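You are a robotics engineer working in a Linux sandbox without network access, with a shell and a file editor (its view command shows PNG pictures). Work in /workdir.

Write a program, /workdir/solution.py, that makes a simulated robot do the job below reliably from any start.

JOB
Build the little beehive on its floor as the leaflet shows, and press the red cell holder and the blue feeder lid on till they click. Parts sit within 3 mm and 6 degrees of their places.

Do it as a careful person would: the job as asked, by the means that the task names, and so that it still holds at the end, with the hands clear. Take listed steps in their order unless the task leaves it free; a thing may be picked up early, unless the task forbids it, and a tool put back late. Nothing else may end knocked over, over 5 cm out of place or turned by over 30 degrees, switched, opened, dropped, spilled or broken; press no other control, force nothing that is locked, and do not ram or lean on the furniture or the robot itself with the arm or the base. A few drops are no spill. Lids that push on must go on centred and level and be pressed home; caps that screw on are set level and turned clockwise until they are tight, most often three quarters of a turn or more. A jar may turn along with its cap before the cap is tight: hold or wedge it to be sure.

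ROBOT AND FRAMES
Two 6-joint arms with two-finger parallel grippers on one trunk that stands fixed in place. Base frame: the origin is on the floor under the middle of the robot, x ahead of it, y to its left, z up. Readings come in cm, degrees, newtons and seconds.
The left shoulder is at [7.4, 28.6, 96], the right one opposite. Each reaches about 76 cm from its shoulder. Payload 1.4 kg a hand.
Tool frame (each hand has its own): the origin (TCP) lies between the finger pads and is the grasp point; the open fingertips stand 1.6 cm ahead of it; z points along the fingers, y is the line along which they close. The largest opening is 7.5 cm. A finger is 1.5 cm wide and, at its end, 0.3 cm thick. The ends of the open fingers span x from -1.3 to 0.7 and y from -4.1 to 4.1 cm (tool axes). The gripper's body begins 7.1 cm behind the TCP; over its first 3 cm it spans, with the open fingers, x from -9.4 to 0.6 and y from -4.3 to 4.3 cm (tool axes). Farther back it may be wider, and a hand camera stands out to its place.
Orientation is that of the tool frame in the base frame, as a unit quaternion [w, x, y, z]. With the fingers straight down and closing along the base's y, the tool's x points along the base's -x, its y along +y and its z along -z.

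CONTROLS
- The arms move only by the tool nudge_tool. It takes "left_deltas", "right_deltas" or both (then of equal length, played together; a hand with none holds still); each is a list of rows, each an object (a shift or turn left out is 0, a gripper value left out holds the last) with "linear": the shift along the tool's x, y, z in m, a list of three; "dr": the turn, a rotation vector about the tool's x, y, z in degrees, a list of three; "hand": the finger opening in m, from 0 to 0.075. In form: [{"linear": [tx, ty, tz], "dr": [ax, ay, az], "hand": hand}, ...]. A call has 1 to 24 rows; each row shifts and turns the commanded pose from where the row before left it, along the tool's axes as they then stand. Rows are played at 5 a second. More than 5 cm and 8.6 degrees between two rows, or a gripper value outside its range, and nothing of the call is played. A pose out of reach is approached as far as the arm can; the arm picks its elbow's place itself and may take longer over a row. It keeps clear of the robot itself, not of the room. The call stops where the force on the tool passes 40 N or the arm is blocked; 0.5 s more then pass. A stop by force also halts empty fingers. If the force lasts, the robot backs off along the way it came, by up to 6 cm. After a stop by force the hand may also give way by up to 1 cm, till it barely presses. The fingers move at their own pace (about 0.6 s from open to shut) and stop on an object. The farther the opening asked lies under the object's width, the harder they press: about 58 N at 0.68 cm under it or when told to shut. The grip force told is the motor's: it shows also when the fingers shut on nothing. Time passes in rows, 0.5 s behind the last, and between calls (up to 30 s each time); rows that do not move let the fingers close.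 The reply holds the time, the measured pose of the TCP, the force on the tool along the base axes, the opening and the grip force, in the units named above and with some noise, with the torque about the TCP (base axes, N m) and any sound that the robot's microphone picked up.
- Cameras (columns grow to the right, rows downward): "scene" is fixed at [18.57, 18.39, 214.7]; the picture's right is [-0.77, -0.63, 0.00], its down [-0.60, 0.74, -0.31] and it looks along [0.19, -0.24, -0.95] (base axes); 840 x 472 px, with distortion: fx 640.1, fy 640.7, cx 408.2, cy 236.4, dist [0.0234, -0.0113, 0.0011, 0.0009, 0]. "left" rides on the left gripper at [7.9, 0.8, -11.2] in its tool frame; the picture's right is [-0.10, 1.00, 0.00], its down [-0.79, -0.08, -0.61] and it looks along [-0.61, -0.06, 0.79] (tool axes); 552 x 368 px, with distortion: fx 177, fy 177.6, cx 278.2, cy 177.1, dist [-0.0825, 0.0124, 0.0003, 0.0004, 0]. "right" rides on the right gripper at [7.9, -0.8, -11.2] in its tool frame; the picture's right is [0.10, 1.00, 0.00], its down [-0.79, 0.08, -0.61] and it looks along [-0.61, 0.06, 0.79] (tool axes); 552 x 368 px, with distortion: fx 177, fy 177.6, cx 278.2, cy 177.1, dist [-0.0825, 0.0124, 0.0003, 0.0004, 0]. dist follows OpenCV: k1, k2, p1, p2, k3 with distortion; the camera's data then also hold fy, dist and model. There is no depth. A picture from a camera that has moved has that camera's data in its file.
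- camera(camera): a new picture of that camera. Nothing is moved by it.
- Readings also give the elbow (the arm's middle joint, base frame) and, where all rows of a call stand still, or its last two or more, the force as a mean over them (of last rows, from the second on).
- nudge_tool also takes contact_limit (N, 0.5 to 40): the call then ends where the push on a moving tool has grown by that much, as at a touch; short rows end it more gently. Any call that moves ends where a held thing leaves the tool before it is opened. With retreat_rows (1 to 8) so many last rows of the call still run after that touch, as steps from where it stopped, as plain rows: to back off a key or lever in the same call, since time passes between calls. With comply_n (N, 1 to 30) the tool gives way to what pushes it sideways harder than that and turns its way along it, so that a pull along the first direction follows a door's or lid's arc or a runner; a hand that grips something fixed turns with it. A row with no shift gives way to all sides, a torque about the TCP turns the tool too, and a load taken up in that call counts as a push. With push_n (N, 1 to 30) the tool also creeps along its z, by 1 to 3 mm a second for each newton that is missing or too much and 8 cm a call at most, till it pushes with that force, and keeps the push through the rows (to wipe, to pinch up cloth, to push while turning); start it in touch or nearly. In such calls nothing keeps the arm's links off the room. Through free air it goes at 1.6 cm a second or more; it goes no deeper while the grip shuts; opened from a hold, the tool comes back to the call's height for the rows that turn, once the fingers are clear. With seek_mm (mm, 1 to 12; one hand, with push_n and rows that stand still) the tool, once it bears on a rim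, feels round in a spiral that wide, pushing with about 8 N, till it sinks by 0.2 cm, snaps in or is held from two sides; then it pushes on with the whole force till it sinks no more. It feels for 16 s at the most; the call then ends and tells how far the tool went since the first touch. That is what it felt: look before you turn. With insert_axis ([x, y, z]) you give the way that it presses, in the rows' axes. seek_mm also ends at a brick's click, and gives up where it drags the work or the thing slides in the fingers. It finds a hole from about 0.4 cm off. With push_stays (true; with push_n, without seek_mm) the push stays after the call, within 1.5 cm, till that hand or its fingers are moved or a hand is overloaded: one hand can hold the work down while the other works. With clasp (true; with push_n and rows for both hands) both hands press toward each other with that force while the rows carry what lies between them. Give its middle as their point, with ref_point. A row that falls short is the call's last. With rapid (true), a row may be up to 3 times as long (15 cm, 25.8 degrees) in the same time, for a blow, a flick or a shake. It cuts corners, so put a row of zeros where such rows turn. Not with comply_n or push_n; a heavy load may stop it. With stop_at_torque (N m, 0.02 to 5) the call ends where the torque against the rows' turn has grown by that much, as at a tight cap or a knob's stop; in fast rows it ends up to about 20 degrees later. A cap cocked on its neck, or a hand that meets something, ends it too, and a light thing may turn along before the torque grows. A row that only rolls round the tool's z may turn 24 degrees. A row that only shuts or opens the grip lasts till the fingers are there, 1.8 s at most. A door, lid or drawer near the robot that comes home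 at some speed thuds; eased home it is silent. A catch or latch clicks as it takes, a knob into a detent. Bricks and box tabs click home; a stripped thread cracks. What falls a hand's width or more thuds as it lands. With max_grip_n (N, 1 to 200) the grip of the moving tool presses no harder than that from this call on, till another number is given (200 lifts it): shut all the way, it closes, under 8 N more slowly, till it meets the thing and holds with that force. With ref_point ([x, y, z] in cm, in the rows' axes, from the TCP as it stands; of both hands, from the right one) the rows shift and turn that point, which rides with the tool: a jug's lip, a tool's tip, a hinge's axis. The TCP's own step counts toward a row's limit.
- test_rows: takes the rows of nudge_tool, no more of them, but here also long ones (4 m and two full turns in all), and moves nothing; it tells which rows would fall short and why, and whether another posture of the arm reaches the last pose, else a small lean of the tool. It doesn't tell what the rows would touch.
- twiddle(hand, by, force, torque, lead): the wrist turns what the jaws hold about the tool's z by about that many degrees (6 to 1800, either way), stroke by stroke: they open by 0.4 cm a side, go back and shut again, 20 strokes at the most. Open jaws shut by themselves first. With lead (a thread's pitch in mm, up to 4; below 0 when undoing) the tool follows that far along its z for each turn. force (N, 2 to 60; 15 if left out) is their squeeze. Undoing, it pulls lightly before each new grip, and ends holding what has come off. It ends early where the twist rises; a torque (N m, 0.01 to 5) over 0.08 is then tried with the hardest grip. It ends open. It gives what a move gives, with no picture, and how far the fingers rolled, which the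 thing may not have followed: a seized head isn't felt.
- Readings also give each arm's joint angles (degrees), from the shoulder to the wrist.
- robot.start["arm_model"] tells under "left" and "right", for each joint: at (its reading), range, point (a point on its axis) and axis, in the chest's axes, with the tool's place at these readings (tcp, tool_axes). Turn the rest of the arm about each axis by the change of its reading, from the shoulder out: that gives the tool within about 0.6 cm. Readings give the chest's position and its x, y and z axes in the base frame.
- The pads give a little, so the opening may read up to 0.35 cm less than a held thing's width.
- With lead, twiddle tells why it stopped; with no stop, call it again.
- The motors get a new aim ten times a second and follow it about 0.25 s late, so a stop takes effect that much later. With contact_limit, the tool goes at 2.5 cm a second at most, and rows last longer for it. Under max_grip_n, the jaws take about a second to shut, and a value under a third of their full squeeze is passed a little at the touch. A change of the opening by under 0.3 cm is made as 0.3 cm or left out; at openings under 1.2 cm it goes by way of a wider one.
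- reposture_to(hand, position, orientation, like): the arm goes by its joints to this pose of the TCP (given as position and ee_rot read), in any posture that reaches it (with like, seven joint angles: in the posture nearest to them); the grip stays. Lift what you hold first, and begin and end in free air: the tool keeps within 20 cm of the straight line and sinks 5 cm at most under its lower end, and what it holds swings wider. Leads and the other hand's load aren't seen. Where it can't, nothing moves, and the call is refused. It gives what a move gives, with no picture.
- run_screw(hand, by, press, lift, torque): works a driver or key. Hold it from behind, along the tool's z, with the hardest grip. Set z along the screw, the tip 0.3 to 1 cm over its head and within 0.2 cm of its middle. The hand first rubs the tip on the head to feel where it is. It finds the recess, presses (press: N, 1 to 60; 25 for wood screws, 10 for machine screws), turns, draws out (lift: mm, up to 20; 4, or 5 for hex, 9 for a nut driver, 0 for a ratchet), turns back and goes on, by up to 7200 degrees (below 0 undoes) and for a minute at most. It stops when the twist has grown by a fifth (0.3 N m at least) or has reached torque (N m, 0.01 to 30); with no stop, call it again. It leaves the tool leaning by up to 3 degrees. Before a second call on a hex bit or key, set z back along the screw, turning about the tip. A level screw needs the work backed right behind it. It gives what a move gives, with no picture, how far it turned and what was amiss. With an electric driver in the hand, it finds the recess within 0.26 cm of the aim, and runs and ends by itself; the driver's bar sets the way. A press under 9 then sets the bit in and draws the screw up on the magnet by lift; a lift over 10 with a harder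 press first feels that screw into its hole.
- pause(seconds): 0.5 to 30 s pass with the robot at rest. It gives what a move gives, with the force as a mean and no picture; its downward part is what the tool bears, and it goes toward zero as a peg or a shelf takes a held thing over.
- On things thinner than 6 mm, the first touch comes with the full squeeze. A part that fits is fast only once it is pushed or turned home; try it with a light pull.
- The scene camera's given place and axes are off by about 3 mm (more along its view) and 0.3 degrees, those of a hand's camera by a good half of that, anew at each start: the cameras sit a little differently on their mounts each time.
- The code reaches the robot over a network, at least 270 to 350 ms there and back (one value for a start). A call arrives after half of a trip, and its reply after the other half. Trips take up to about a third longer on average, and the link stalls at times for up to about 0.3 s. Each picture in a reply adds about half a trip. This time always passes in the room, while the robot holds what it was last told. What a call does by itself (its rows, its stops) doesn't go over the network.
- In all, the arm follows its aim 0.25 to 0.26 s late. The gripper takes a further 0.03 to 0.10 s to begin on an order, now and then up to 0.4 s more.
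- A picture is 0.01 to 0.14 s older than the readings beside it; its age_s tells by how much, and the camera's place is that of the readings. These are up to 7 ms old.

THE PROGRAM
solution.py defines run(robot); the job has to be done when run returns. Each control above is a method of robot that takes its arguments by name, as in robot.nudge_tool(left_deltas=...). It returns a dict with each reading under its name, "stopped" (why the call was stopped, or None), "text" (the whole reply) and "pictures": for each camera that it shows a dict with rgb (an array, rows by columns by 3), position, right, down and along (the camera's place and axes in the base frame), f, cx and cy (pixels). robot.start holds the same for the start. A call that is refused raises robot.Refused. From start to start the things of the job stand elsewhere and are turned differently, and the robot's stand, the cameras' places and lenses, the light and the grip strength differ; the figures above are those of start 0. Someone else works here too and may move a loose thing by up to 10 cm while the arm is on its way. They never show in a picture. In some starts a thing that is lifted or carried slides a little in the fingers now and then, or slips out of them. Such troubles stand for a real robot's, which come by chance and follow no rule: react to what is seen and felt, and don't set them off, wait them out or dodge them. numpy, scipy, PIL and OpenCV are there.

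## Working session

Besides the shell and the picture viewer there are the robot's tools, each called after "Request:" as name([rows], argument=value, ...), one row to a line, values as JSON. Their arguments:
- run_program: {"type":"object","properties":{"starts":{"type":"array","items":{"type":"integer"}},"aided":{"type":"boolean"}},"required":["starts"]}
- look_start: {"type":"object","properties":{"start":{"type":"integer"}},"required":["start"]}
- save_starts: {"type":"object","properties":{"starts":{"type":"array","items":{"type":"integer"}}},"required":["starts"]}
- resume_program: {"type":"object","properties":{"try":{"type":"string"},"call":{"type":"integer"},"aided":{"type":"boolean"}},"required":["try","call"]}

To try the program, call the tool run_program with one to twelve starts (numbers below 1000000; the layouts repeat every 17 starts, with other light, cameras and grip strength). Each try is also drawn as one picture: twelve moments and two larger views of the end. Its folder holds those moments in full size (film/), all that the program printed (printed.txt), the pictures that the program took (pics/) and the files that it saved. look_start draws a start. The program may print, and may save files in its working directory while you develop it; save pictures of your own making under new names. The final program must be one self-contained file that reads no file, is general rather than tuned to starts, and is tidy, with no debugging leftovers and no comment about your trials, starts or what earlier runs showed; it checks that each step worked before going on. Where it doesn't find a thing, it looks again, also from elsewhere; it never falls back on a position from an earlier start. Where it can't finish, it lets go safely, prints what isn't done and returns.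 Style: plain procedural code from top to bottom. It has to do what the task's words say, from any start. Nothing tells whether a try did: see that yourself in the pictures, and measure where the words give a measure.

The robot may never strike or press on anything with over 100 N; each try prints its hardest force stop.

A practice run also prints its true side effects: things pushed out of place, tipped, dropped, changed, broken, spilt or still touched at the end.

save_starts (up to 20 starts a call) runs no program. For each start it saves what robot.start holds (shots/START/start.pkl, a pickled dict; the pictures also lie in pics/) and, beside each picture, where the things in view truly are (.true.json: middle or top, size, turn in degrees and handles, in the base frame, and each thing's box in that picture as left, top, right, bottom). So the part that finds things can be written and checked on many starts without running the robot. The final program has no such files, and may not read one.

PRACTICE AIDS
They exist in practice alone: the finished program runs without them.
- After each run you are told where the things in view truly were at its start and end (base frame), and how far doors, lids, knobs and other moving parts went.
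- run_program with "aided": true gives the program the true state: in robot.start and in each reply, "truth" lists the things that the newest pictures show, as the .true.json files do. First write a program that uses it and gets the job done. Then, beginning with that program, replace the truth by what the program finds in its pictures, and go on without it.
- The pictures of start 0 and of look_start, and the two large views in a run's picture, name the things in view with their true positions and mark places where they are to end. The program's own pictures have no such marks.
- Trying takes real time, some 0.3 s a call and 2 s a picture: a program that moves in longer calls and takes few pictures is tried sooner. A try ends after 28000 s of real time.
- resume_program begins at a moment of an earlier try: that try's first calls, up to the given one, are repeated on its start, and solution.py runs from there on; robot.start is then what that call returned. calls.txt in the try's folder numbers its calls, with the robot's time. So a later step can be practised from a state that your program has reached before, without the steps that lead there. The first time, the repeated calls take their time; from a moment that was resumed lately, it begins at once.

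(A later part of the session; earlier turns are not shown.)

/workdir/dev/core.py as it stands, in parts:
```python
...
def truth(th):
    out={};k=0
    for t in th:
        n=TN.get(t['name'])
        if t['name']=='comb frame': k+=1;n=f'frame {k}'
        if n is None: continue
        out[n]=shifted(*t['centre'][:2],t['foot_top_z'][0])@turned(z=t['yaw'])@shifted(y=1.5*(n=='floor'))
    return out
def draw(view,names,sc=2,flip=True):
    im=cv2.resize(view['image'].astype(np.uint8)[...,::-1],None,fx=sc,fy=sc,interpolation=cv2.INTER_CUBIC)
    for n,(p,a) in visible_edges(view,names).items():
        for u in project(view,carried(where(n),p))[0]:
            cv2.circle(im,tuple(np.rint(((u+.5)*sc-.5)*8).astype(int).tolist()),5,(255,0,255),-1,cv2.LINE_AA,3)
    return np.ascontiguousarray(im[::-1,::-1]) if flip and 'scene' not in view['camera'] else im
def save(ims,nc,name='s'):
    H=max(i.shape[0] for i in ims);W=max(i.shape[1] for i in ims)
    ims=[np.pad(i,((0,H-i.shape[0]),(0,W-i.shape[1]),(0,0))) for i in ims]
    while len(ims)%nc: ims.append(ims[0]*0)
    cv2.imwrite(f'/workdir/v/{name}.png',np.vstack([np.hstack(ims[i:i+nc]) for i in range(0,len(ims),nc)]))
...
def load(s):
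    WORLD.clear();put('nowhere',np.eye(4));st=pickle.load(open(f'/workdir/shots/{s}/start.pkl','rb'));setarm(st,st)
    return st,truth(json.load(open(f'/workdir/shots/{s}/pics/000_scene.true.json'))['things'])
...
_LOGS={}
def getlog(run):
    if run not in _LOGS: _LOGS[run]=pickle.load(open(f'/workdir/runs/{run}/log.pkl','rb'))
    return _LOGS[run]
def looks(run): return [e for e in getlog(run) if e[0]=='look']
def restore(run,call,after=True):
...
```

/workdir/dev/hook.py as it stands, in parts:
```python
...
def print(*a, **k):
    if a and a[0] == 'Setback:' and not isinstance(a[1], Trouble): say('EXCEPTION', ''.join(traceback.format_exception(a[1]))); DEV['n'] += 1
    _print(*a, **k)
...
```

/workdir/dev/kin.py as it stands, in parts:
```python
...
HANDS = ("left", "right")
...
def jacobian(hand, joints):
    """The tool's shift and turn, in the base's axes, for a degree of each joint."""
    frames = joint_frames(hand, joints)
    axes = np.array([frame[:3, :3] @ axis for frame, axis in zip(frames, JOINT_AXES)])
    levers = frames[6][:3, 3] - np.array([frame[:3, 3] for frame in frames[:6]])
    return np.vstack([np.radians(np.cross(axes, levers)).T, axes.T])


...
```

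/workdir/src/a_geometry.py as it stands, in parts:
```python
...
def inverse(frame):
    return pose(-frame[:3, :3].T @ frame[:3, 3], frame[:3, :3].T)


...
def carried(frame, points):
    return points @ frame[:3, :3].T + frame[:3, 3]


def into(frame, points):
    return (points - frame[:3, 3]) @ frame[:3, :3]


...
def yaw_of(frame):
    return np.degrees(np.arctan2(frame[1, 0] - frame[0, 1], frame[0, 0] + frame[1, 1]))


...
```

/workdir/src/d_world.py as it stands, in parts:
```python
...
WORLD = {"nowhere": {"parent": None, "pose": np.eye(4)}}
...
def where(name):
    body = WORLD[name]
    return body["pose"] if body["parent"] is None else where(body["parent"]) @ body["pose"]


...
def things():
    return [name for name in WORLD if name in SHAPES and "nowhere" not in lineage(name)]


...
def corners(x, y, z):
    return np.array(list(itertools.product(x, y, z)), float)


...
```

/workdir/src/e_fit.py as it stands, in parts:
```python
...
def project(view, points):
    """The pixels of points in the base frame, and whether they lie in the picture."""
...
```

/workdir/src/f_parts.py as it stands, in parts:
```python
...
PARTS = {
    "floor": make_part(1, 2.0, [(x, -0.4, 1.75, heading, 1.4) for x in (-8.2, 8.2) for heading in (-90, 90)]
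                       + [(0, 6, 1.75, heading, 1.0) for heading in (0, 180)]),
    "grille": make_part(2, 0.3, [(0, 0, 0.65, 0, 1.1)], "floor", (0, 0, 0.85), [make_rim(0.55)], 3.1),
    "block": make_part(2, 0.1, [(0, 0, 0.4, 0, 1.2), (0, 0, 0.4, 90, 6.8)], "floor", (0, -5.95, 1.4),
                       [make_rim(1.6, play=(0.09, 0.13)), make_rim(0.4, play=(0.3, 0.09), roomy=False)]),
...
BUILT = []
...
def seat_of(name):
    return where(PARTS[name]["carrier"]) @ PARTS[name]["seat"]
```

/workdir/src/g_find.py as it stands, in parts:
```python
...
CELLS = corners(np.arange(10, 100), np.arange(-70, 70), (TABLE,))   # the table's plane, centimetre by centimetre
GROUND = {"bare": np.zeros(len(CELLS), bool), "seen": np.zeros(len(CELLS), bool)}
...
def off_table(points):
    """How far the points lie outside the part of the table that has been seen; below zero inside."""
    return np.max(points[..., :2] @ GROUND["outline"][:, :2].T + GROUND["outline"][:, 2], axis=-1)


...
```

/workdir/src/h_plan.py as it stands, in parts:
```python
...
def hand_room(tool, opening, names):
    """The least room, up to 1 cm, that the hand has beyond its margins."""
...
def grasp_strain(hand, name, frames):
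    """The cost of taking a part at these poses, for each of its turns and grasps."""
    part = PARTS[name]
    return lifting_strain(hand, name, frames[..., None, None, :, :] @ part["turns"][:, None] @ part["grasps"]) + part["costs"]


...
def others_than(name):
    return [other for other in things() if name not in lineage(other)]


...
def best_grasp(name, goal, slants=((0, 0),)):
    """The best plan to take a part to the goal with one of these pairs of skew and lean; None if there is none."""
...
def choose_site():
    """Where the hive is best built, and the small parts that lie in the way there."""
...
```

```bash
cd /workdir && awk '/^\[106 /{f=1} f' runs/016_start9/trace.txt | grep "creep\|poised" | cut -c1-190 | head -48
```

```text
[107 235s]    creep l  ask [-0.1  -0.24 -1.75] got [-0.16 -0.24 -1.73] dq [ 0.    0.    3.99 -4.27  0.83  0.  ] err [-0.01  0.07 -0.18  0.23  0.07 -0.1 ]
[110 240s]    creep l RU ask [ 0.19 -0.13 -0.25] got [ 0.25 -0.28  0.07] dq [ 0.    0.3   0.   -0.72 -0.14  0.  ] err [-0.03 -0.2  -0.31  0.11  0.15 -0.  ]
[111 242s]    creep l RU ask [-0.04  0.14 -0.32] got [ 0.02 -0.   -0.09] dq [ 0.    0.35  0.    0.   -0.35 -0.55] err [-0.03 -0.38  0.28 -0.41  0.03 -0.34]
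[112 245s]    creep l RU ask [-0.08  0.15 -0.23] got [ 0.14 -0.06  0.04] dq [0.   0.24 0.   0.31 0.   0.81] err [-0.   -0.24 -0.07 -0.47  0.    0.08]
[113 248s]    creep l RU ask [-0.22  0.21 -0.27] got [-0.23  0.22 -0.68] dq [0.   0.28 0.   0.53 0.   0.  ] err [-0.    0.91 -0.88  0.4   0.   -0.  ]
[113 248s] poised block miss 1.147 h 0.04
[116 253s]    creep l RU ask [ 0.05 -0.05  0.48] got [ 0.16 -0.2   0.54] dq [ 0.   -0.54  0.    0.21  0.    0.  ] err [-0.03  0.45 -1.02  0.36  0.01  0.  ]
[117 256s]    creep l RU ask [-0.1   0.12 -0.01] got [0.03 0.01 0.03] dq [0.   0.   0.   0.39 0.   0.26] err [ 0.04 -0.04  0.01 -0.44 -0.01 -0.46]
[118 258s]    creep l RU ask [-0.11  0.12 -0.01] got [ 0.2  -0.18  0.2 ] dq [0.   0.   0.   0.38 0.   0.1 ] err [-0.01  0.   -0.42 -0.52  0.    0.3 ]
[119 261s]    creep l RU ask [-0.32  0.3  -0.29] got [0.   0.11 0.36] dq [ 0.    0.29  0.    0.83  0.   -0.16] err [ 0.09 -0.31 -0.79  0.2   0.    0.15]
[119 261s] poised block miss 2.067 h 1.12
[122 266s]    creep l RU ask [-0.21  0.24 -0.67] got [-0.08 -0.03 -0.31] dq [ 0.    0.74  0.    0.26 -0.14 -0.18] err [-0.08 -0.22 -0.33 -0.21  0.04 -0.42]
[123 268s]    creep l RU ask [-0.12  0.26 -0.35] got [ 0.08  0.   -0.02] dq [ 0.    0.38  0.    0.43 -0.26  0.38] err [-0.05 -0.33 -0.06 -0.51 -0.02 -0.08]
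[124 271s]    creep l RU ask [-0.22  0.25 -0.34] got [-0.22  0.22 -0.37] dq [0.   0.36 0.   0.59 0.   0.42] err [-0.03 -0.1   0.29 -0.28  0.01  0.08]
[125 274s]    creep l RU ask [-0.    0.04  0.  ] got [ 0.04 -0.04  0.27] dq [ 0.    0.    0.    0.   -0.23 -0.63] err [-0.03 -0.02 -0.56  0.4   0.01 -0.07]
[125 274s] poised block miss 0.899 h 0.74
[128 278s]    creep l  ask [-0.3   0.29 -1.33] got [-0.1   0.1  -0.92] dq [0.   1.49 0.   0.   0.   0.  ] err [ 0.   -0.14 -0.62  0.11 -0.   -0.  ]
[131 282s]    creep l  ask [-0.22  0.05  0.81] got [-0.18  0.08  0.29] dq [ 0.   -0.93  0.    1.09  0.4   0.  ] err [ 0.03  0.95 -0.71  0.09 -0.08 -0.  ]
[132 284s]    creep l  ask [-0.03  0.03  0.51] got [-0.19  0.12 -0.14] dq [ 0.   -3.2   5.24 -3.25  0.    0.  ] err [-0.06  0.47  0.53 -0.46 -0.01  0.  ]
[133 286s]    creep l  ask [ 0.16 -0.12  0.6 ] got [ 0.06 -0.2   0.26] dq [ 0.27 -0.68  0.    0.    0.76  0.  ] err [-0.03  0.69 -0.59  0.21  0.36 -0.  ]
[134 288s]    creep l  ask [0.08 0.09 0.38] got [ 0.25 -0.05  0.63] dq [ 0.    0.   -0.88  0.98 -0.43  0.  ] err [-0.01 -0.04 -0.45  0.01 -0.1   0.01]
[137 294s]    creep l RU ask [ 0.16  0.06 -0.43] got [ 0.4  -0.26  0.5 ] dq [ 0.    0.49  0.   -0.45 -0.48  0.23] err [-0.05 -0.69 -0.68  0.21 -0.   -0.22]
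[138 296s]    creep l RU ask [-0.23  0.31 -0.93] got [ 0.01  0.01 -0.41] dq [ 0.    1.03  0.    0.27 -0.16  0.21] err [-0.04 -0.5  -0.12 -0.45  0.04 -0.01]
[139 299s]    creep l RU ask [-0.25  0.3  -0.52] got [-0.07 -0.03  0.09] dq [ 0.    0.56  0.    0.54 -0.14  0.  ] err [-0.13 -0.59 -0.15 -0.31 -0.05 -0.1 ]
[140 302s]    creep l RU ask [-0.18  0.32 -0.61] got [-0.18  0.36 -0.46] dq [ 0.    0.66  0.    0.4  -0.33  0.  ] err [ 0.04  0.14 -0.62  0.63  0.02  0.1 ]
[140 302s] poised block miss 0.789 h 0.63
[143 306s]    creep l RU ask [-0.16 -0.08 -0.22] got [ 0.   -0.28  0.27] dq [0.   0.25 0.   0.   0.6  0.19] err [-0.02 -0.16 -0.77  0.29  0.   -0.29]
[144 309s]    creep l RU ask [-0.15  0.18 -0.49] got [ 0.13 -0.02  0.37] dq [0.   0.54 0.   0.24 0.   0.43] err [ 0.06 -0.48 -0.95  0.51  0.01 -0.03]
[145 312s]    creep l RU ask [-0.23  0.17 -0.86] got [-0.19  0.11 -0.78] dq [ 0.    0.96  0.    0.    0.   -0.58] err [-0.01  0.16 -0.48  0.21  0.   -0.22]
[146 314s]    creep l RU ask [-0.02  0.06 -0.  ] got [ 0.05 -0.01  0.18] dq [0.   0.   0.   0.18 0.   0.46] err [ 0.   -0.01 -0.38  0.16 -0.   -0.06]
[146 314s] poised block miss 1.194 h 0.74
[149 319s]    creep l RU ask [-0.15  0.2  -0.54] got [ 0.02 -0.06  0.18] dq [0.   0.6  0.   0.24 0.   0.54] err [-0.08 -0.54 -0.52  0.15 -0.11 -0.34]
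[150 322s]    creep l RU ask [-0.13  0.23 -0.72] got [ 0.26 -0.16  0.46] dq [ 0.    0.81  0.    0.   -0.39 -0.67] err [-0.   -0.37 -1.89  0.89 -0.01 -0.13]
[151 325s]    creep l RU ask [-0.35  0.34 -1.17] got [-0.12  0.1  -0.53] dq [0.   1.3  0.   0.41 0.17 0.79] err [-0.02 -0.24 -0.93  0.28 -0.06 -0.19]
[152 328s]    creep l RU ask [-0.21  0.22 -0.63] got [ 0.09 -0.09 -0.16] dq [0.   0.7  0.   0.27 0.   0.16] err [-0.06 -0.23 -0.57 -0.27 -0.11  0.15]
[152 328s] poised block miss 5.029 h 0.99
[155 332s]    creep l  ask [-0.25  0.25 -1.12] got [ 0.09 -0.1  -0.42] dq [0.   1.25 0.   0.   0.   0.  ] err [ 0.03 -0.07 -1.4   0.32  0.09 -0.  ]
[158 336s]    creep l  ask [-0.36  0.3   0.62] got [-0.41  0.28  0.4 ] dq [ 0.   -5.03  8.67 -4.25  0.   -0.62] err [-0.04  0.27 -0.07 -0.08  0.01 -0.08]
[161 340s]    creep l RU ask [ 0.07 -0.17  0.01] got [ 0.26 -0.25  0.4 ] dq [ 0.    0.    0.   -0.35  0.33  0.46] err [ 0.05 -0.05 -0.79  0.4  -0.11 -0.27]
[162 343s]    creep l RU ask [-0.14  0.07 -0.44] got [ 0.04 -0.23  0.18] dq [ 0.    0.49  0.    0.    0.09 -0.39] err [-0.06 -0.28 -0.79  0.2   0.09 -0.1 ]
[163 346s]    creep l RU ask [-0.21  0.29 -0.61] got [ 0.12 -0.08 -0.04] dq [0.   0.67 0.   0.52 0.   1.04] err [-0.02  0.16 -1.53  0.3   0.01 -0.24]
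[164 348s]    creep l RU ask [-0.29  0.35 -0.56] got [0.06 0.05 0.05] dq [ 0.    0.6   0.    0.68 -0.15  0.  ] err [ 0.04  0.61 -2.52  1.12  0.04  0.01]
[164 348s] poised block miss 3.493 h 1.09
[167 353s]    creep l RU ask [-0.22  0.27 -0.61] got [-0.09  0.15 -0.52] dq [ 0.   -2.82  7.   -4.46 -0.14  0.  ] err [-0.03  0.22 -0.61  0.06 -0.15 -0.1 ]
[168 356s]    creep l RU ask [-0.18  0.16 -0.02] got [ 0.02 -0.06  0.27] dq [ 0.    0.    0.    0.55  0.   -0.13] err [-0.   -0.01 -0.58 -0.11  0.   -0.27]
[169 359s]    creep l RU ask [-0.21  0.23 -0.35] got [0.06 0.03 0.16] dq [0.   0.37 0.   0.51 0.   0.31] err [ 0.04  0.28 -1.68  0.85 -0.01  0.08]
[170 361s]    creep l RU ask [-0.22  0.16 -0.5 ] got [ 0.02 -0.06  0.1 ] dq [0.   0.55 0.   0.28 0.14 0.  ] err [ 0.    0.05 -1.42  0.69 -0.04  0.  ]
[170 361s] poised block miss 2.280 h 1.10
```

```bash
cd /workdir/dev; export OMP_NUM_THREADS=1 OPENBLAS_NUM_THREADS=1; cat > cr2.py <<'E'
from core import *
import os,core
R=[]
for run in sorted(os.listdir('/workdir/runs')):
    if run[:3] not in ('012','013','014','016'): continue
    try: L=getlog(run)
    except Exception: continue
    prev={h:None for h in HANDS}
    for e in L:
        if e[0]!='creep' or len(e)<8: continue
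        _,c,h,ch,b,a,free,ru=e
        err=a['joints']-b['joints']-ch;J=jacobian(h,b['joints'])[:3]
        p=prev[h] if prev[h] and c-prev[h]['c']<5 else None
        prev[h]=dict(run=run,c=c,q=b['joints'],ch=ch,err=err,ce=J@err,free=free,ru=ru,p=p,sag=b['sag'],slack=b['slack']);R.append(prev[h])
    core._LOGS.clear()
pickle.dump(R,open('cr2.pkl','wb'))
E
python cr2.py; cat > cr3.py <<'E'
import pickle,numpy as np
np.set_printoptions(precision=2,suppress=True,linewidth=170)
R=pickle.load(open('cr2.pkl','rb'));print(len(R))
for lo,hi in ((0,35),(35,42),(42,50),(50,58),(58,66),(66,80),(80,100),(100,180)):
    for ru in (True,False):
        S=[r for r in R if r['free'] and r['ru']==ru and lo<=r['q'][2]<hi]
        if len(S)<3: continue
        ce=np.array([r['ce'] for r in S]);un=np.array([[r['err'][j] if r['ch'][j]==0 else np.nan for j in range(6)] for r in S])
        print(lo,hi,'RU' if ru else '  ',len(S),'xy %.3f z %.3f'%(np.sqrt((ce[:,:2]**2).sum(1).mean()),np.sqrt((ce[:,2]**2).mean())),'unasked rms',np.sqrt(np.nanmean(un**2,0)),'mean',np.nanmean(un,0))
for j in range(6):
    S=[r for r in R if r['free'] and r['p'] and r['p']['free'] and r['p']['ch'][j]==0]
    for nm,sel in (('unasked',lambda r:r['ch'][j]==0),('asked',lambda r:r['ch'][j]!=0)):
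        x=np.array([(r['p']['err'][j],r['err'][j]) for r in S if sel(r)]);big=abs(x[:,0])>0.3
        print(j,nm,len(x),'slope %.2f'%(x[:,0]@x[:,1]/(x[:,0]@x[:,0])),'big',big.sum(),'slope %.2f'%(x[big,0]@x[big,1]/(x[big,0]@x[big,0]+1e-9)))
E
python cr3.py 2>/dev/null
```

```text
5819
0 35 RU 88 xy 0.558 z 0.684 unasked rms [0.04 0.59 1.95 1.15 0.07 0.05] mean [-0.01 -0.26 -0.42  0.63 -0.02 -0.01]
0 35    65 xy 0.860 z 1.075 unasked rms [0.05 0.85 1.74 1.51 0.21 0.1 ] mean [-0.   -0.28  0.04 -0.59 -0.05  0.  ]
35 42 RU 81 xy 0.363 z 0.598 unasked rms [0.05 0.03 1.04 0.44 0.05 0.05] mean [-0.01 -0.02 -0.81  0.08 -0.   -0.01]
35 42    57 xy 0.303 z 0.533 unasked rms [0.04 0.52 0.71 0.49 0.06 0.05] mean [-0.   -0.27 -0.15 -0.3  -0.01 -0.01]
42 50 RU 42 xy 0.186 z 0.363 unasked rms [0.04 0.12 0.4  0.17 0.05 0.  ] mean [-0.    0.01 -0.13  0.05 -0.01 -0.  ]
42 50    68 xy 0.251 z 0.555 unasked rms [0.05 0.66 0.53 0.36 0.07 0.04] mean [ 0.01  0.24  0.16 -0.17 -0.01  0.01]
50 58 RU 123 xy 0.128 z 0.140 unasked rms [0.05 0.04 0.22 0.13 0.02 0.02] mean [ 0.    0.    0.    0.05 -0.   -0.  ]
50 58    155 xy 0.200 z 0.350 unasked rms [0.05 0.2  0.34 0.22 0.04 0.06] mean [ 0.01 -0.04  0.11 -0.    0.    0.  ]
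58 66 RU 121 xy 0.116 z 0.143 unasked rms [0.05 0.04 0.21 0.16 0.04 0.02] mean [ 0.   -0.01 -0.01  0.08 -0.   -0.  ]
58 66    275 xy 0.275 z 0.451 unasked rms [0.09 0.13 0.21 0.14 0.09 0.07] mean [-0.    0.01  0.04  0.02  0.01 -0.  ]
66 80 RU 451 xy 0.130 z 0.226 unasked rms [0.05 0.03 0.16 0.07 0.06 0.05] mean [ 0.   -0.01 -0.05  0.   -0.01 -0.  ]
66 80    618 xy 0.262 z 0.436 unasked rms [0.06 0.08 0.19 0.17 0.25 0.06] mean [-0.01  0.01 -0.04 -0.   -0.02  0.  ]
80 100 RU 661 xy 0.211 z 0.293 unasked rms [0.06 0.03 0.23 0.13 0.16 0.04] mean [ 0.   -0.   -0.02  0.01  0.    0.  ]
80 100    572 xy 0.229 z 0.361 unasked rms [0.07 0.09 0.19 0.23 0.11 0.05] mean [ 0.   -0.03 -0.01  0.    0.01  0.  ]
100 180 RU 508 xy 0.531 z 0.385 unasked rms [0.11 0.04 0.18 0.43 0.18 0.05] mean [ 0.02 -0.02  0.01 -0.02  0.   -0.  ]
100 180    666 xy 0.388 z 0.635 unasked rms [0.09 0.14 0.18 0.3  0.55 0.19] mean [ 0.01 -0.04 -0.   -0.08  0.06  0.02]
0 unasked 2792 slope 0.25 big 9 slope 0.49
0 asked 142 slope 0.88 big 12 slope 0.81
1 unasked 708 slope 0.43 big 13 slope 0.57
1 asked 486 slope 0.26 big 26 slope 0.29
2 unasked 1950 slope 0.52 big 281 slope 0.51
2 asked 307 slope 0.38 big 63 slope 0.37
3 unasked 529 slope 0.93 big 31 slope 0.96
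3 asked 321 slope 0.81 big 48 slope 0.81
4 unasked 1094 slope 0.95 big 17 slope 0.98
4 asked 547 slope 1.17 big 18 slope 1.20
5 unasked 1169 slope 0.85 big 6 slope 1.60
5 asked 586 slope 0.94 big 7 slope 0.99
```

```bash
cd /workdir/dev; export OMP_NUM_THREADS=1 OPENBLAS_NUM_THREADS=1; cat > d11.py <<'E'
from core import *
V,e=restore('016_start11',505)
print({n:(where(n)[:2,3].round(1).tolist(),round(yaw_of(where(n)))) for n in things() if WORLD[n]['parent'] is None},BUILT)
print(seat_of('crown'),best_grasp('crown',where('crown')))
for h in HANDS:
    print(h,'start',grasp_strain(h,'crown',where('crown')).round(0));print('seat',grasp_strain(h,'crown',seat_of('crown')).round(0))
P=PARTS['crown']
print('room',np.array([hand_room(where('crown')@g,2.3,things()) for g in P['grasps']]))
print('room',np.array([hand_room(seat_of('crown')@g,2.0,others_than('crown')) for g in P['grasps']]))
ims=[draw(v,things(),1) for v in V[:1]]
g=np.zeros((90,140,3),np.uint8);g[...,1]=GROUND['bare'].reshape(90,-1)*200;g[...,0]=GROUND['seen'].reshape(90,-1)*120;g[...,2]=(off_table(CELLS)<0).reshape(90,-1)*120
ims.append(cv2.resize(g[::-1,::-1],None,fx=5,fy=5,interpolation=0));save(ims,2)
V,e=restore('016_start1',80)
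print({n:(where(n)[:2,3].round(1).tolist(),round(yaw_of(where(n)))) for n in things() if WORLD[n]['parent'] is None},BUILT)
site,w=choose_site();print(site,w);P=PARTS['floor']
for h in HANDS:
    print(h,'start',grasp_strain(h,'floor',where('floor')).round(0).reshape(6,-1));print('seat',grasp_strain(h,'floor',site).round(0).reshape(6,-1))
print('room',np.array([hand_room(where('floor')@g,2.3,things()) for g in P['grasps']]).reshape(6,-1))
print('room',np.array([hand_room(site@g,2.0,others_than('floor')) for g in P['grasps']]).reshape(6,-1))
E
python d11.py
```

```text
{'leaflet': ([81.3, -8.8], -96), 'roof': ([62.9, 7.9], 84), 'crown': ([44.3, 8.9], -85), 'floor': ([45.9, -16.2], -90), 'stand': ([48.0, -39.1], 95), 'dish': ([59.8, -32.7], 59), 'lid': ([45.5, 25.3], -8), 'holder': ([59.6, -40.1], 0), 'cup': ([37.5, -34.3], 37)} ['grille', 'block', 'box', 'frame 1', 'frame 2', 'frame 3', 'frame 4', 'dummy']
[[ -0.01  -1.    -0.    45.98]
 [  1.    -0.01   0.01 -16.09]
 [ -0.01  -0.     1.    86.09]
 [  0.     0.     0.     1.  ]] {'cost': np.float64(0.7251560989522653), 'hand': 'left', 'opening': np.float64(3.7), 'width': np.float64(1.3), 'grasp': array([[-0.  , -1.  ,  0.  ,  1.25],
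       [-0.99,  0.  ,  0.13, -0.06],
       [-0.13,  0.  , -0.99,  2.72],
       [ 0.  ,  0.  ,  0.  ,  1.  ]]), 'slant': np.int64(0)}
left start [[213. 213. 213. 213. 214. 216. 217. 222. 248. 312. 365. 429. 503. 346. 296. 257.   3.   0.   0.   0.   0.   0.   1.   1.   2.   3.]]
seat [[ 900.  791.  689.  595.  512.  441.  380.  330.  291.  261.  129.    5.    5.  221.  257.  283.  318.  364.  423.  495.  580.  679.  791.  915. 1046. 1183.]]
right start [[217. 217. 217. 217. 219. 233. 287. 333. 395. 472. 564. 669. 785. 554. 468. 393. 332. 284. 249.   4.   1.   1.   2.   2.   3.   4.]]
seat [[358. 313. 273. 229.   1.   0.   0.   0.   0.   0.   1.   2.   3. 228. 227. 228. 228. 229. 231. 236. 247. 293. 350. 399. 454. 513.]]
room [ 0.25  0.25  0.25  0.25  0.25  0.25  0.25  0.25 -0.73 -2.46 -3.55 -3.9  -2.32 -3.01 -1.92 -0.61  0.25  0.25  0.25  0.25  0.25  0.25  0.25  0.25 -0.36 -2.32]
room [1. 1. 1. 1. 1. 1. 1. 1. 1. 1. 1. 1. 1. 1. 1. 1. 1. 1. 1. 1. 1. 1. 1. 1. 1. 1.]
{'leaflet': ([77.2, -0.2], -87), 'roof': ([60.2, 19.9], 108), 'crown': ([41.2, 17.2], -90), 'floor': ([62.0, -8.9], 12), 'stand': ([40.4, -26.3], 92), 'box': ([62.4, -31.6], 101), 'grille': ([57.0, 37.6], 180), 'dish': ([34.6, 32.4], -1), 'lid': ([43.0, 31.6], -19), 'block': ([31.6, 8.4], 83), 'holder': ([52.0, -37.4], -73), 'cup': ([50.1, -26.0], -2)} []
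[[ 0.71  0.71  0.   56.  ]
 [-0.71  0.71  0.   -8.  ]
 [ 0.    0.    1.   74.  ]
 [ 0.    0.    0.    1.  ]] []
left start [[1113.  949.  799.  666.  552.  456.  380.  320.  277.  248.    4.    2.    2.]
 [ 217.  241.  273.  310.  362.  433.  523.  634.  767.  920. 1092. 1280. 1481.]
 [2805. 2287. 1507. 1294. 1111.  952.  814.  695.  594.  511.  445.  393.  354.]
 [ 442.  497.  567.  654.  761.  890. 1043. 1222. 1431. 1716. 2773. 3157. 3505.]
 [1123.  963.  818.  688.  576.  482.  404.  343.  297.  264.  241.    4.    3.]
 [ 230.  264.  292.  331.  385.  457.  546.  656.  787.  937. 1107. 1293. 1494.]]
seat [[ 259.  256.  255.  256.  259.  265.  274.  286.  302.  324.  353.  392.  445.]
 [ 344.  321.  302.  287.  276.  267.  261.  257.  255.  256.  259.  266.  278.]
 [ 707.  698.  696.  699.  708.  725.  748.  779.  819.  869.  933. 1014. 1120.]
 [ 927.  874.  828.  790.  758.  734.  715.  703.  697.  697.  704.  721.  751.]
 [1369. 1148.  947.  767.  612.  486.  386.  313.  265.  115.    1.    1.    1.]
 [ 233.  234.  274.  314.  377.  467.  584.  730.  902. 1099. 1317. 1555. 1872.]]
right start [[ 226.  119.  119.  128.  233.  249.  257.  268.  283.  303.  330.  367.  416.]
 [ 321.  299.  282.  269.  258.  251.  237.  230.  127.  121.  127.  238.  257.]
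 [ 632.  625.  624.  628.  638.  654.  677.  707.  745.  793.  854.  931. 1032.]
 [ 846.  796.  753.  717.  687.  663.  645.  632.  625.  624.  630.  644.  670.]
 [1243. 1043.  859.  695.  555.  442.  353.  290.  249.    2.    1.    1.    1.]
 [ 233.  233.  240.  295.  350.  430.  535.  667.  824. 1005. 1204. 1420. 1651.]]
seat [[ 232.  232.  232.  232.  234.  254.  321.  386.  470.  572.  690.  821.  960.]
 [ 689.  571.  466.  378.  309.  258.    3.    0.    0.    0.    1.    1.    1.]
 [ 220.  220.  221.  248.  296.  350.  425.  520.  635.  770.  923. 1089. 1265.]
 [ 938.  789.  655.  537.  438.  359.  299.  256.    5.    1.    1.    1.    1.]
 [ 657.  591.  533.  483.  440.  405.  374.  349.  329.  313.  300.  291.  284.]
 [ 303.  312.  325.  342.  364.  393.  428.  472.  525.  590.  668.  762.  873.]]
room [[-1.48 -0.9   0.06  0.35  0.35  0.35  0.35  0.35  0.35  0.35  0.32  0.32 -1.62]
 [-0.21  0.31  0.33  0.35  0.35  0.35  0.35 -1.19 -1.15 -1.32 -1.63 -1.4  -1.62]
 [ 0.26  0.31  0.33  0.35  0.35  0.35  0.35  0.35  0.35  0.35  0.32  0.2  -1.62]
 [-0.21  0.31  0.33  0.35  0.35  0.35  0.35  0.35  0.35  0.35  0.32  0.32 -1.62]
 [-0.05  0.35  0.35  0.35  0.35  0.35  0.35  0.35  0.35  0.35  0.35  0.34 -1.62]
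 [-0.05  0.35  0.35  0.35  0.35  0.35  0.35  0.35  0.35  0.35  0.08 -0.81 -1.62]]
room [[ 1.    1.    1.    1.    1.    1.    1.    1.   -0.03 -1.47 -1.59 -2.89 -1.62]
 [-0.97 -0.53  0.31  1.    1.    1.    1.    1.    1.    1.    1.    0.34 -1.62]
 [-1.38 -1.48 -1.55 -1.38 -0.25  0.97  1.    1.    1.    1.    1.    0.34 -1.62]
 [ 1.    1.    1.    1.    1.    1.    0.52 -0.32 -0.88 -0.96 -0.49 -1.13 -1.62]
 [ 1.    1.    1.    1.    1.    1.    1.    1.    1.    1.    1.    0.34 -1.62]
 [ 0.52  0.33  0.58  1.    1.    1.    1.    1.    1.    1.    1.    0.34 -1.62]]
```

View /workdir/v/s.png

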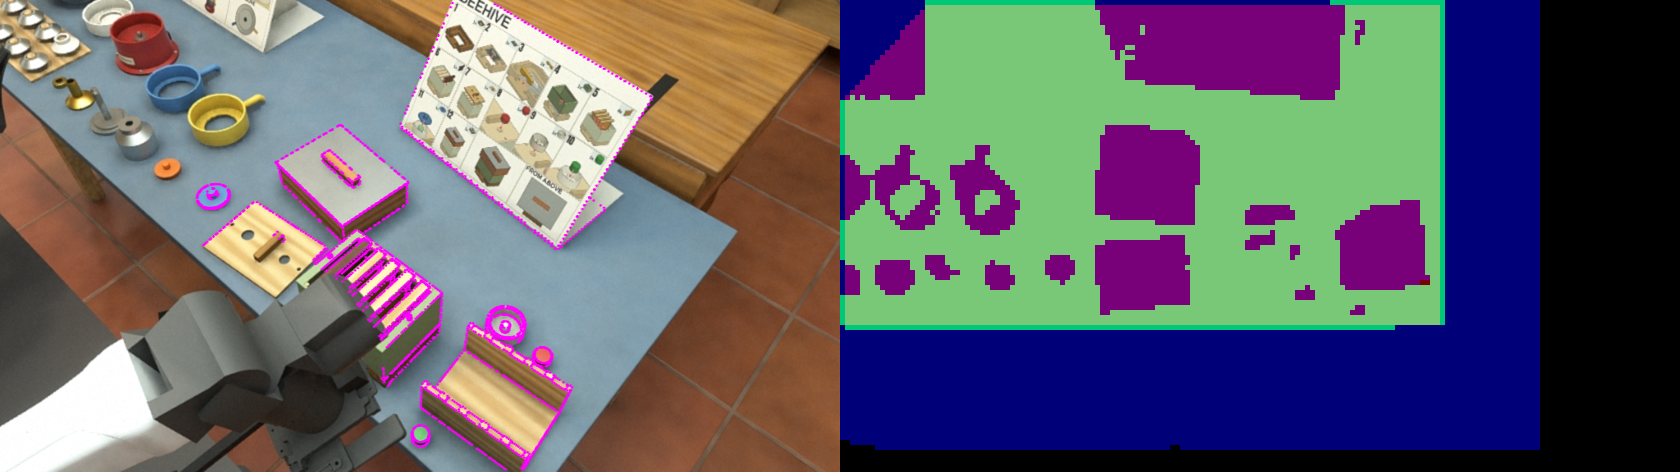

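```bash
cd /workdir/dev; export OMP_NUM_THREADS=1 OPENBLAS_NUM_THREADS=1; cat > d12.py <<'E'
from core import *
import os,core
for run in sorted(os.listdir('/workdir/runs')):
    if run[:3] not in ('012','013','014','016'): continue
    try: Ls=looks(run)
    except Exception: continue
    T={}
    for e in Ls: T.update(truth(e[7]))
    if 'floor' in T: print(run,len(Ls[-1][4][3]) if len(Ls[-1][4])>3 else '',{n:(into(T['floor'],T[n][:3,3])[:2].round(1).tolist(),round(yaw_of(inverse(T['floor'])@T[n]))) for n in ('block','box','dummy','crown','holder','dish') if n in T})
    core._LOGS.clear()
E
python d12.py; cd ..; grep -l "slipped\|left the tool" runs/*/trace.txt | while read f; do echo $f; grep -B2 -A0 "slipped" $f | cut -c1-140 | head -8; done
```

```text
012_start0  {'block': ([19.4, 2.9], 135), 'box': ([0.1, 0.0], -180), 'dummy': ([24.9, -10.5], -17), 'crown': ([-23.8, 2.9], -10), 'holder': ([-9.0, 12.9], 29), 'dish': ([-38.6, 8.1], 82)}
012_start13  {'block': ([8.5, 13.0], -91), 'box': ([-0.0, 0.1], 180), 'dummy': ([9.2, -30.9], -80), 'crown': ([-8.9, 19.4], -86), 'holder': ([29.5, -9.2], -106), 'dish': ([-1.3, -15.3], 144)}
012_start14  {'block': ([-10.6, 20.3], 119), 'box': ([0.0, 0.0], -180), 'dummy': ([0.3, 28.9], 94), 'crown': ([0.8, -20.3], 88), 'holder': ([-2.7, 12.7], -165), 'dish': ([8.4, 13.9], -32)}
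012_start6  {'block': ([27.0, -10.5], -179), 'box': ([0.0, -0.1], -180), 'dummy': ([-24.4, -3.2], -179), 'crown': ([0.1, -0.1], 1), 'holder': ([4.9, 0.0], 153), 'dish': ([-4.0, 0.1], 171)}
014_start1 0 {'block': ([-26.1, 23.0], 71), 'box': ([-4.3, -22.4], -91), 'dummy': ([-24.7, -12.6], -100), 'crown': ([-14.9, 29.7], -102), 'holder': ([-16.0, -26.0], -81), 'dish': ([-2.0, 11.7], -9)}
014_start11 7 {'block': ([-0.0, -6.0], 0), 'box': ([0.0, 0.0], 0), 'dummy': ([-2.9, 0.2], 154), 'crown': ([-22.4, -8.0], 16), 'holder': ([23.5, 14.6], 25), 'dish': ([15.7, 14.1], 15)}
014_start15 13 {'block': ([-0.0, -6.0], -1), 'box': ([-0.0, -0.1], -1), 'dummy': ([-6.1, 0.1], 0), 'crown': ([0.1, -0.1], 179), 'holder': ([-4.7, -0.1], -22), 'dish': ([4.3, -0.1], 15)}
014_start16 1 {'block': ([-0.0, -5.8], 180), 'box': ([20.2, -22.9], -81), 'dummy': ([-1.8, -23.3], -82), 'crown': ([-5.8, 24.6], 85), 'holder': ([6.6, -15.7], 137), 'dish': ([-12.6, 40.9], -65)}
014_start2 1 {'block': ([-1.5, -5.8], -9), 'box': ([22.7, -19.4], -153), 'dummy': ([3.8, -20.9], -75), 'crown': ([-10.9, 24.8], -71), 'holder': ([14.2, -10.4], -88), 'dish': ([15.4, 18.1], 7)}
014_start3 13 {'block': ([0.1, -5.9], 0), 'box': ([-0.0, -0.1], 180), 'dummy': ([-6.1, -0.1], 0), 'crown': ([-0.0, -0.2], 180), 'holder': ([-4.7, 0.0], 42), 'dish': ([4.3, -0.1], -48)}
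014_start8 13 {'block': ([0.0, -5.9], 180), 'box': ([-0.1, 0.1], 0), 'dummy': ([-6.1, 0.0], 0), 'crown': ([-0.1, 0.2], 180), 'holder': ([-4.9, 0.1], -57), 'dish': ([4.2, 0.2], -12)}
014_start9 1 {'block': ([1.0, -5.4], 0), 'box': ([23.0, 2.3], 85), 'dummy': ([22.4, -17.9], -9), 'crown': ([-23.3, -9.5], 85), 'holder': ([20.9, -25.9], 14), 'dish': ([4.9, -21.2], -32)}
016_start1 0 {'block': ([-26.2, 23.0], 71), 'box': ([-4.4, -22.3], -91), 'dummy': ([-24.7, -12.6], -100), 'crown': ([-15.0, 29.7], -102), 'holder': ([-15.7, -25.9], -103), 'dish': ([-18.5, 45.9], -107)}
016_start10 13 {'block': ([0.0, -6.0], 0), 'box': ([-0.1, -0.1], 180), 'dummy': ([6.1, -0.1], -1), 'crown': ([0.0, -0.0], -1), 'holder': ([4.8, -0.1], 175), 'dish': ([-4.2, 0.1], -7)}
016_start11 8 {'block': ([-0.0, -5.9], 180), 'box': ([-0.1, 0.0], 0), 'dummy': ([-6.1, -0.1], 0), 'crown': ([-25.1, -1.5], 5), 'holder': ([23.9, 13.5], -11), 'dish': ([16.5, 13.8], 13)}
016_start16 1 {'block': ([12.1, 15.1], 180), 'box': ([23.0, 24.5], 6), 'dummy': ([22.2, 2.5], 5), 'crown': ([-25.9, 1.1], 172), 'holder': ([-32.6, 13.2], -73), 'dish': ([-43.3, -5.1], -86)}
016_start2 13 {'block': ([-0.2, -6.0], -180), 'box': ([0.0, -0.0], -180), 'dummy': ([6.0, 0.0], -180), 'crown': ([0.1, 0.1], 0), 'holder': ([4.6, -0.1], -150), 'dish': ([-4.2, 0.0], 60)}
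016_start4 13 {'block': ([-0.1, -5.9], -180), 'box': ([0.1, 0.0], -180), 'dummy': ([-5.9, 0.1], -1), 'crown': ([-0.0, 0.1], -180), 'holder': ([-4.8, 0.1], 107), 'dish': ([4.1, 0.1], -13)}
016_start7 12 {'block': ([-0.1, -5.9], 179), 'box': ([-0.0, 0.0], 180), 'dummy': ([-6.0, 0.1], 0), 'crown': ([-0.1, 0.1], 179), 'holder': ([-4.9, 0.2], -4), 'dish': ([-11.8, -10.0], 71)}
016_start9 10 {'block': ([0.0, -6.1], 0), 'box': ([-0.0, 0.0], 180), 'dummy': ([-5.9, 0.1], 0), 'crown': ([-1.3, 1.5], -169), 'holder': ([-5.1, 0.4], 29), 'dish': ([3.4, 0.1], -22)}
runs/012_start13/trace.txt
[131 280s] TEXT stopped in row 9 (right hand): the held thing left the tool; the commanded pose is now the measured one
[132 281s] RESYNC right
[132 281s] TROUBLE the frame 1 slipped out of the fingers
runs/012_start6/trace.txt
[202 419s] TEXT stopped in row 7 (left hand): the held thing left the tool; the commanded pose is now the measured one
[203 420s] RESYNC left
[203 420s] TROUBLE the crown slipped out of the fingers
runs/014_start11/trace.txt
[363 763s] TEXT stopped in row 7 (right hand): the held thing left the tool; the commanded pose is now the measured one
[364 764s] RESYNC right
[364 764s] TROUBLE the frame 2 slipped out of the fingers
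runs/014_start3/trace.txt
[606 1231s] TEXT stopped in row 7 (right hand): the held thing left the tool; the commanded pose is now the measured one
[607 1232s] RESYNC right
[607 1232s] TROUBLE the crown slipped out of the fingers
runs/015_start1/trace.txt
[188 298s] TEXT stopped in row 8 (left hand): the held thing left the tool; the commanded pose is now the measured one
[189 299s] RESYNC left
[189 299s] TROUBLE the holder slipped out of the fingers
runs/016_start11/trace.txt
[28 72s] TEXT stopped in row 7 (left hand): the held thing left the tool; the commanded pose is now the measured one
[29 73s] RESYNC left
[29 73s] TROUBLE the grille slipped out of the fingers
```

```bash
cd /workdir; ls v | head -50; ls start0 start0/pics shots/0 shots/0/pics; python -c "
import json;d=json.load(open('shots/0/pics/000_scene.true.json'));print(d.keys());print([ (t['name'],list(t.keys())) for t in d['things']][:3])"
```

```text
a.png
b.png
c.png
f0.png
f1.png
f10.png
f11.png
f12.png
f13.png
f14.png
f15.png
f16.png
f2.png
f3.png
f4.png
f5.png
f6.png
f7.png
f8.png
f9.png
s.png
s1.png
s2.png
shots/0:
pics
start.pkl

shots/0/pics:
000_left.json
000_left.png
000_left.true.json
000_right.json
000_right.png
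000_right.true.json
000_scene.json
000_scene.png
000_scene.true.json

start0:
pics

start0/pics:
000_left.json
000_left.png
000_right.json
000_right.png
000_scene.json
000_scene.png
dict_keys(['time_s', 'things'])
[('hive floor', ['name', 'centre', 'size', 'yaw', 'tilt', 'foot_top_z', 'box']), ('floor grille', ['name', 'centre', 'size', 'yaw', 'tilt', 'foot_top_z', 'box']), ('entrance block', ['name', 'centre', 'size', 'yaw', 'tilt', 'foot_top_z', 'box'])]
```

```bash
cd /workdir/dev; export OMP_NUM_THREADS=1 OPENBLAS_NUM_THREADS=1; cat > leaf.py <<'E'
from core import *
import core
best=[]
for run in ['016_start4','016_start10','016_start2','016_start9','016_start7']:
    for e in looks(run):
        W=e[4][0]
        if W['leaflet']['parent'] is not None: continue
        WORLD.clear();WORLD.update(W)
        for c,cam,meta in e[2]:
            if cam=='scene': continue
            v={'camera':cam+' camera','image':np.zeros((368,552,3)),'lens':(meta['f'],meta['fy'],meta['cx'],meta['cy'],*meta['dist'])}
            P=carried(where('sheet'),np.array([[-21,0,0],[21,0,0],[21,29.7,0],[-21,29.7,0.]]));u,i=project(v,P)
            if i.all(): best.append((cv2.contourArea(u.astype(np.float32)),run,e[1],cam))
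    core._LOGS.clear()
best.sort(reverse=True);print(best[:3])
ims=[]
for s in range(17):
    im=cv2.imread(f'/workdir/shots/{s}/pics/000_scene.png')
V,e=restore('016_start11',505);v=V[0]
g=corners(np.linspace(29.7,0,891),np.linspace(-21,21,1260),(0.2,))[:,[1,0,2]]
def rect(v):
    u=project(v,carried(where('sheet'),g))[0].reshape(891,1260,2).astype(np.float32)
    return cv2.remap(v['image'],u,None,cv2.INTER_CUBIC).clip(0,255).astype(np.uint8)[...,::-1]
ims.append(rect(v))
V,e=restore(best[0][1],best[0][2]);ims.append(rect([v for v in V if best[0][3] in v['camera']][0]))
save(ims,2)
E
python leaf.py
```

```text
[(51843.33301312686, '016_start9', 64, 'right'), (51114.42457672767, '016_start9', 67, 'right'), (50220.8974900046, '016_start9', 73, 'right')]
```

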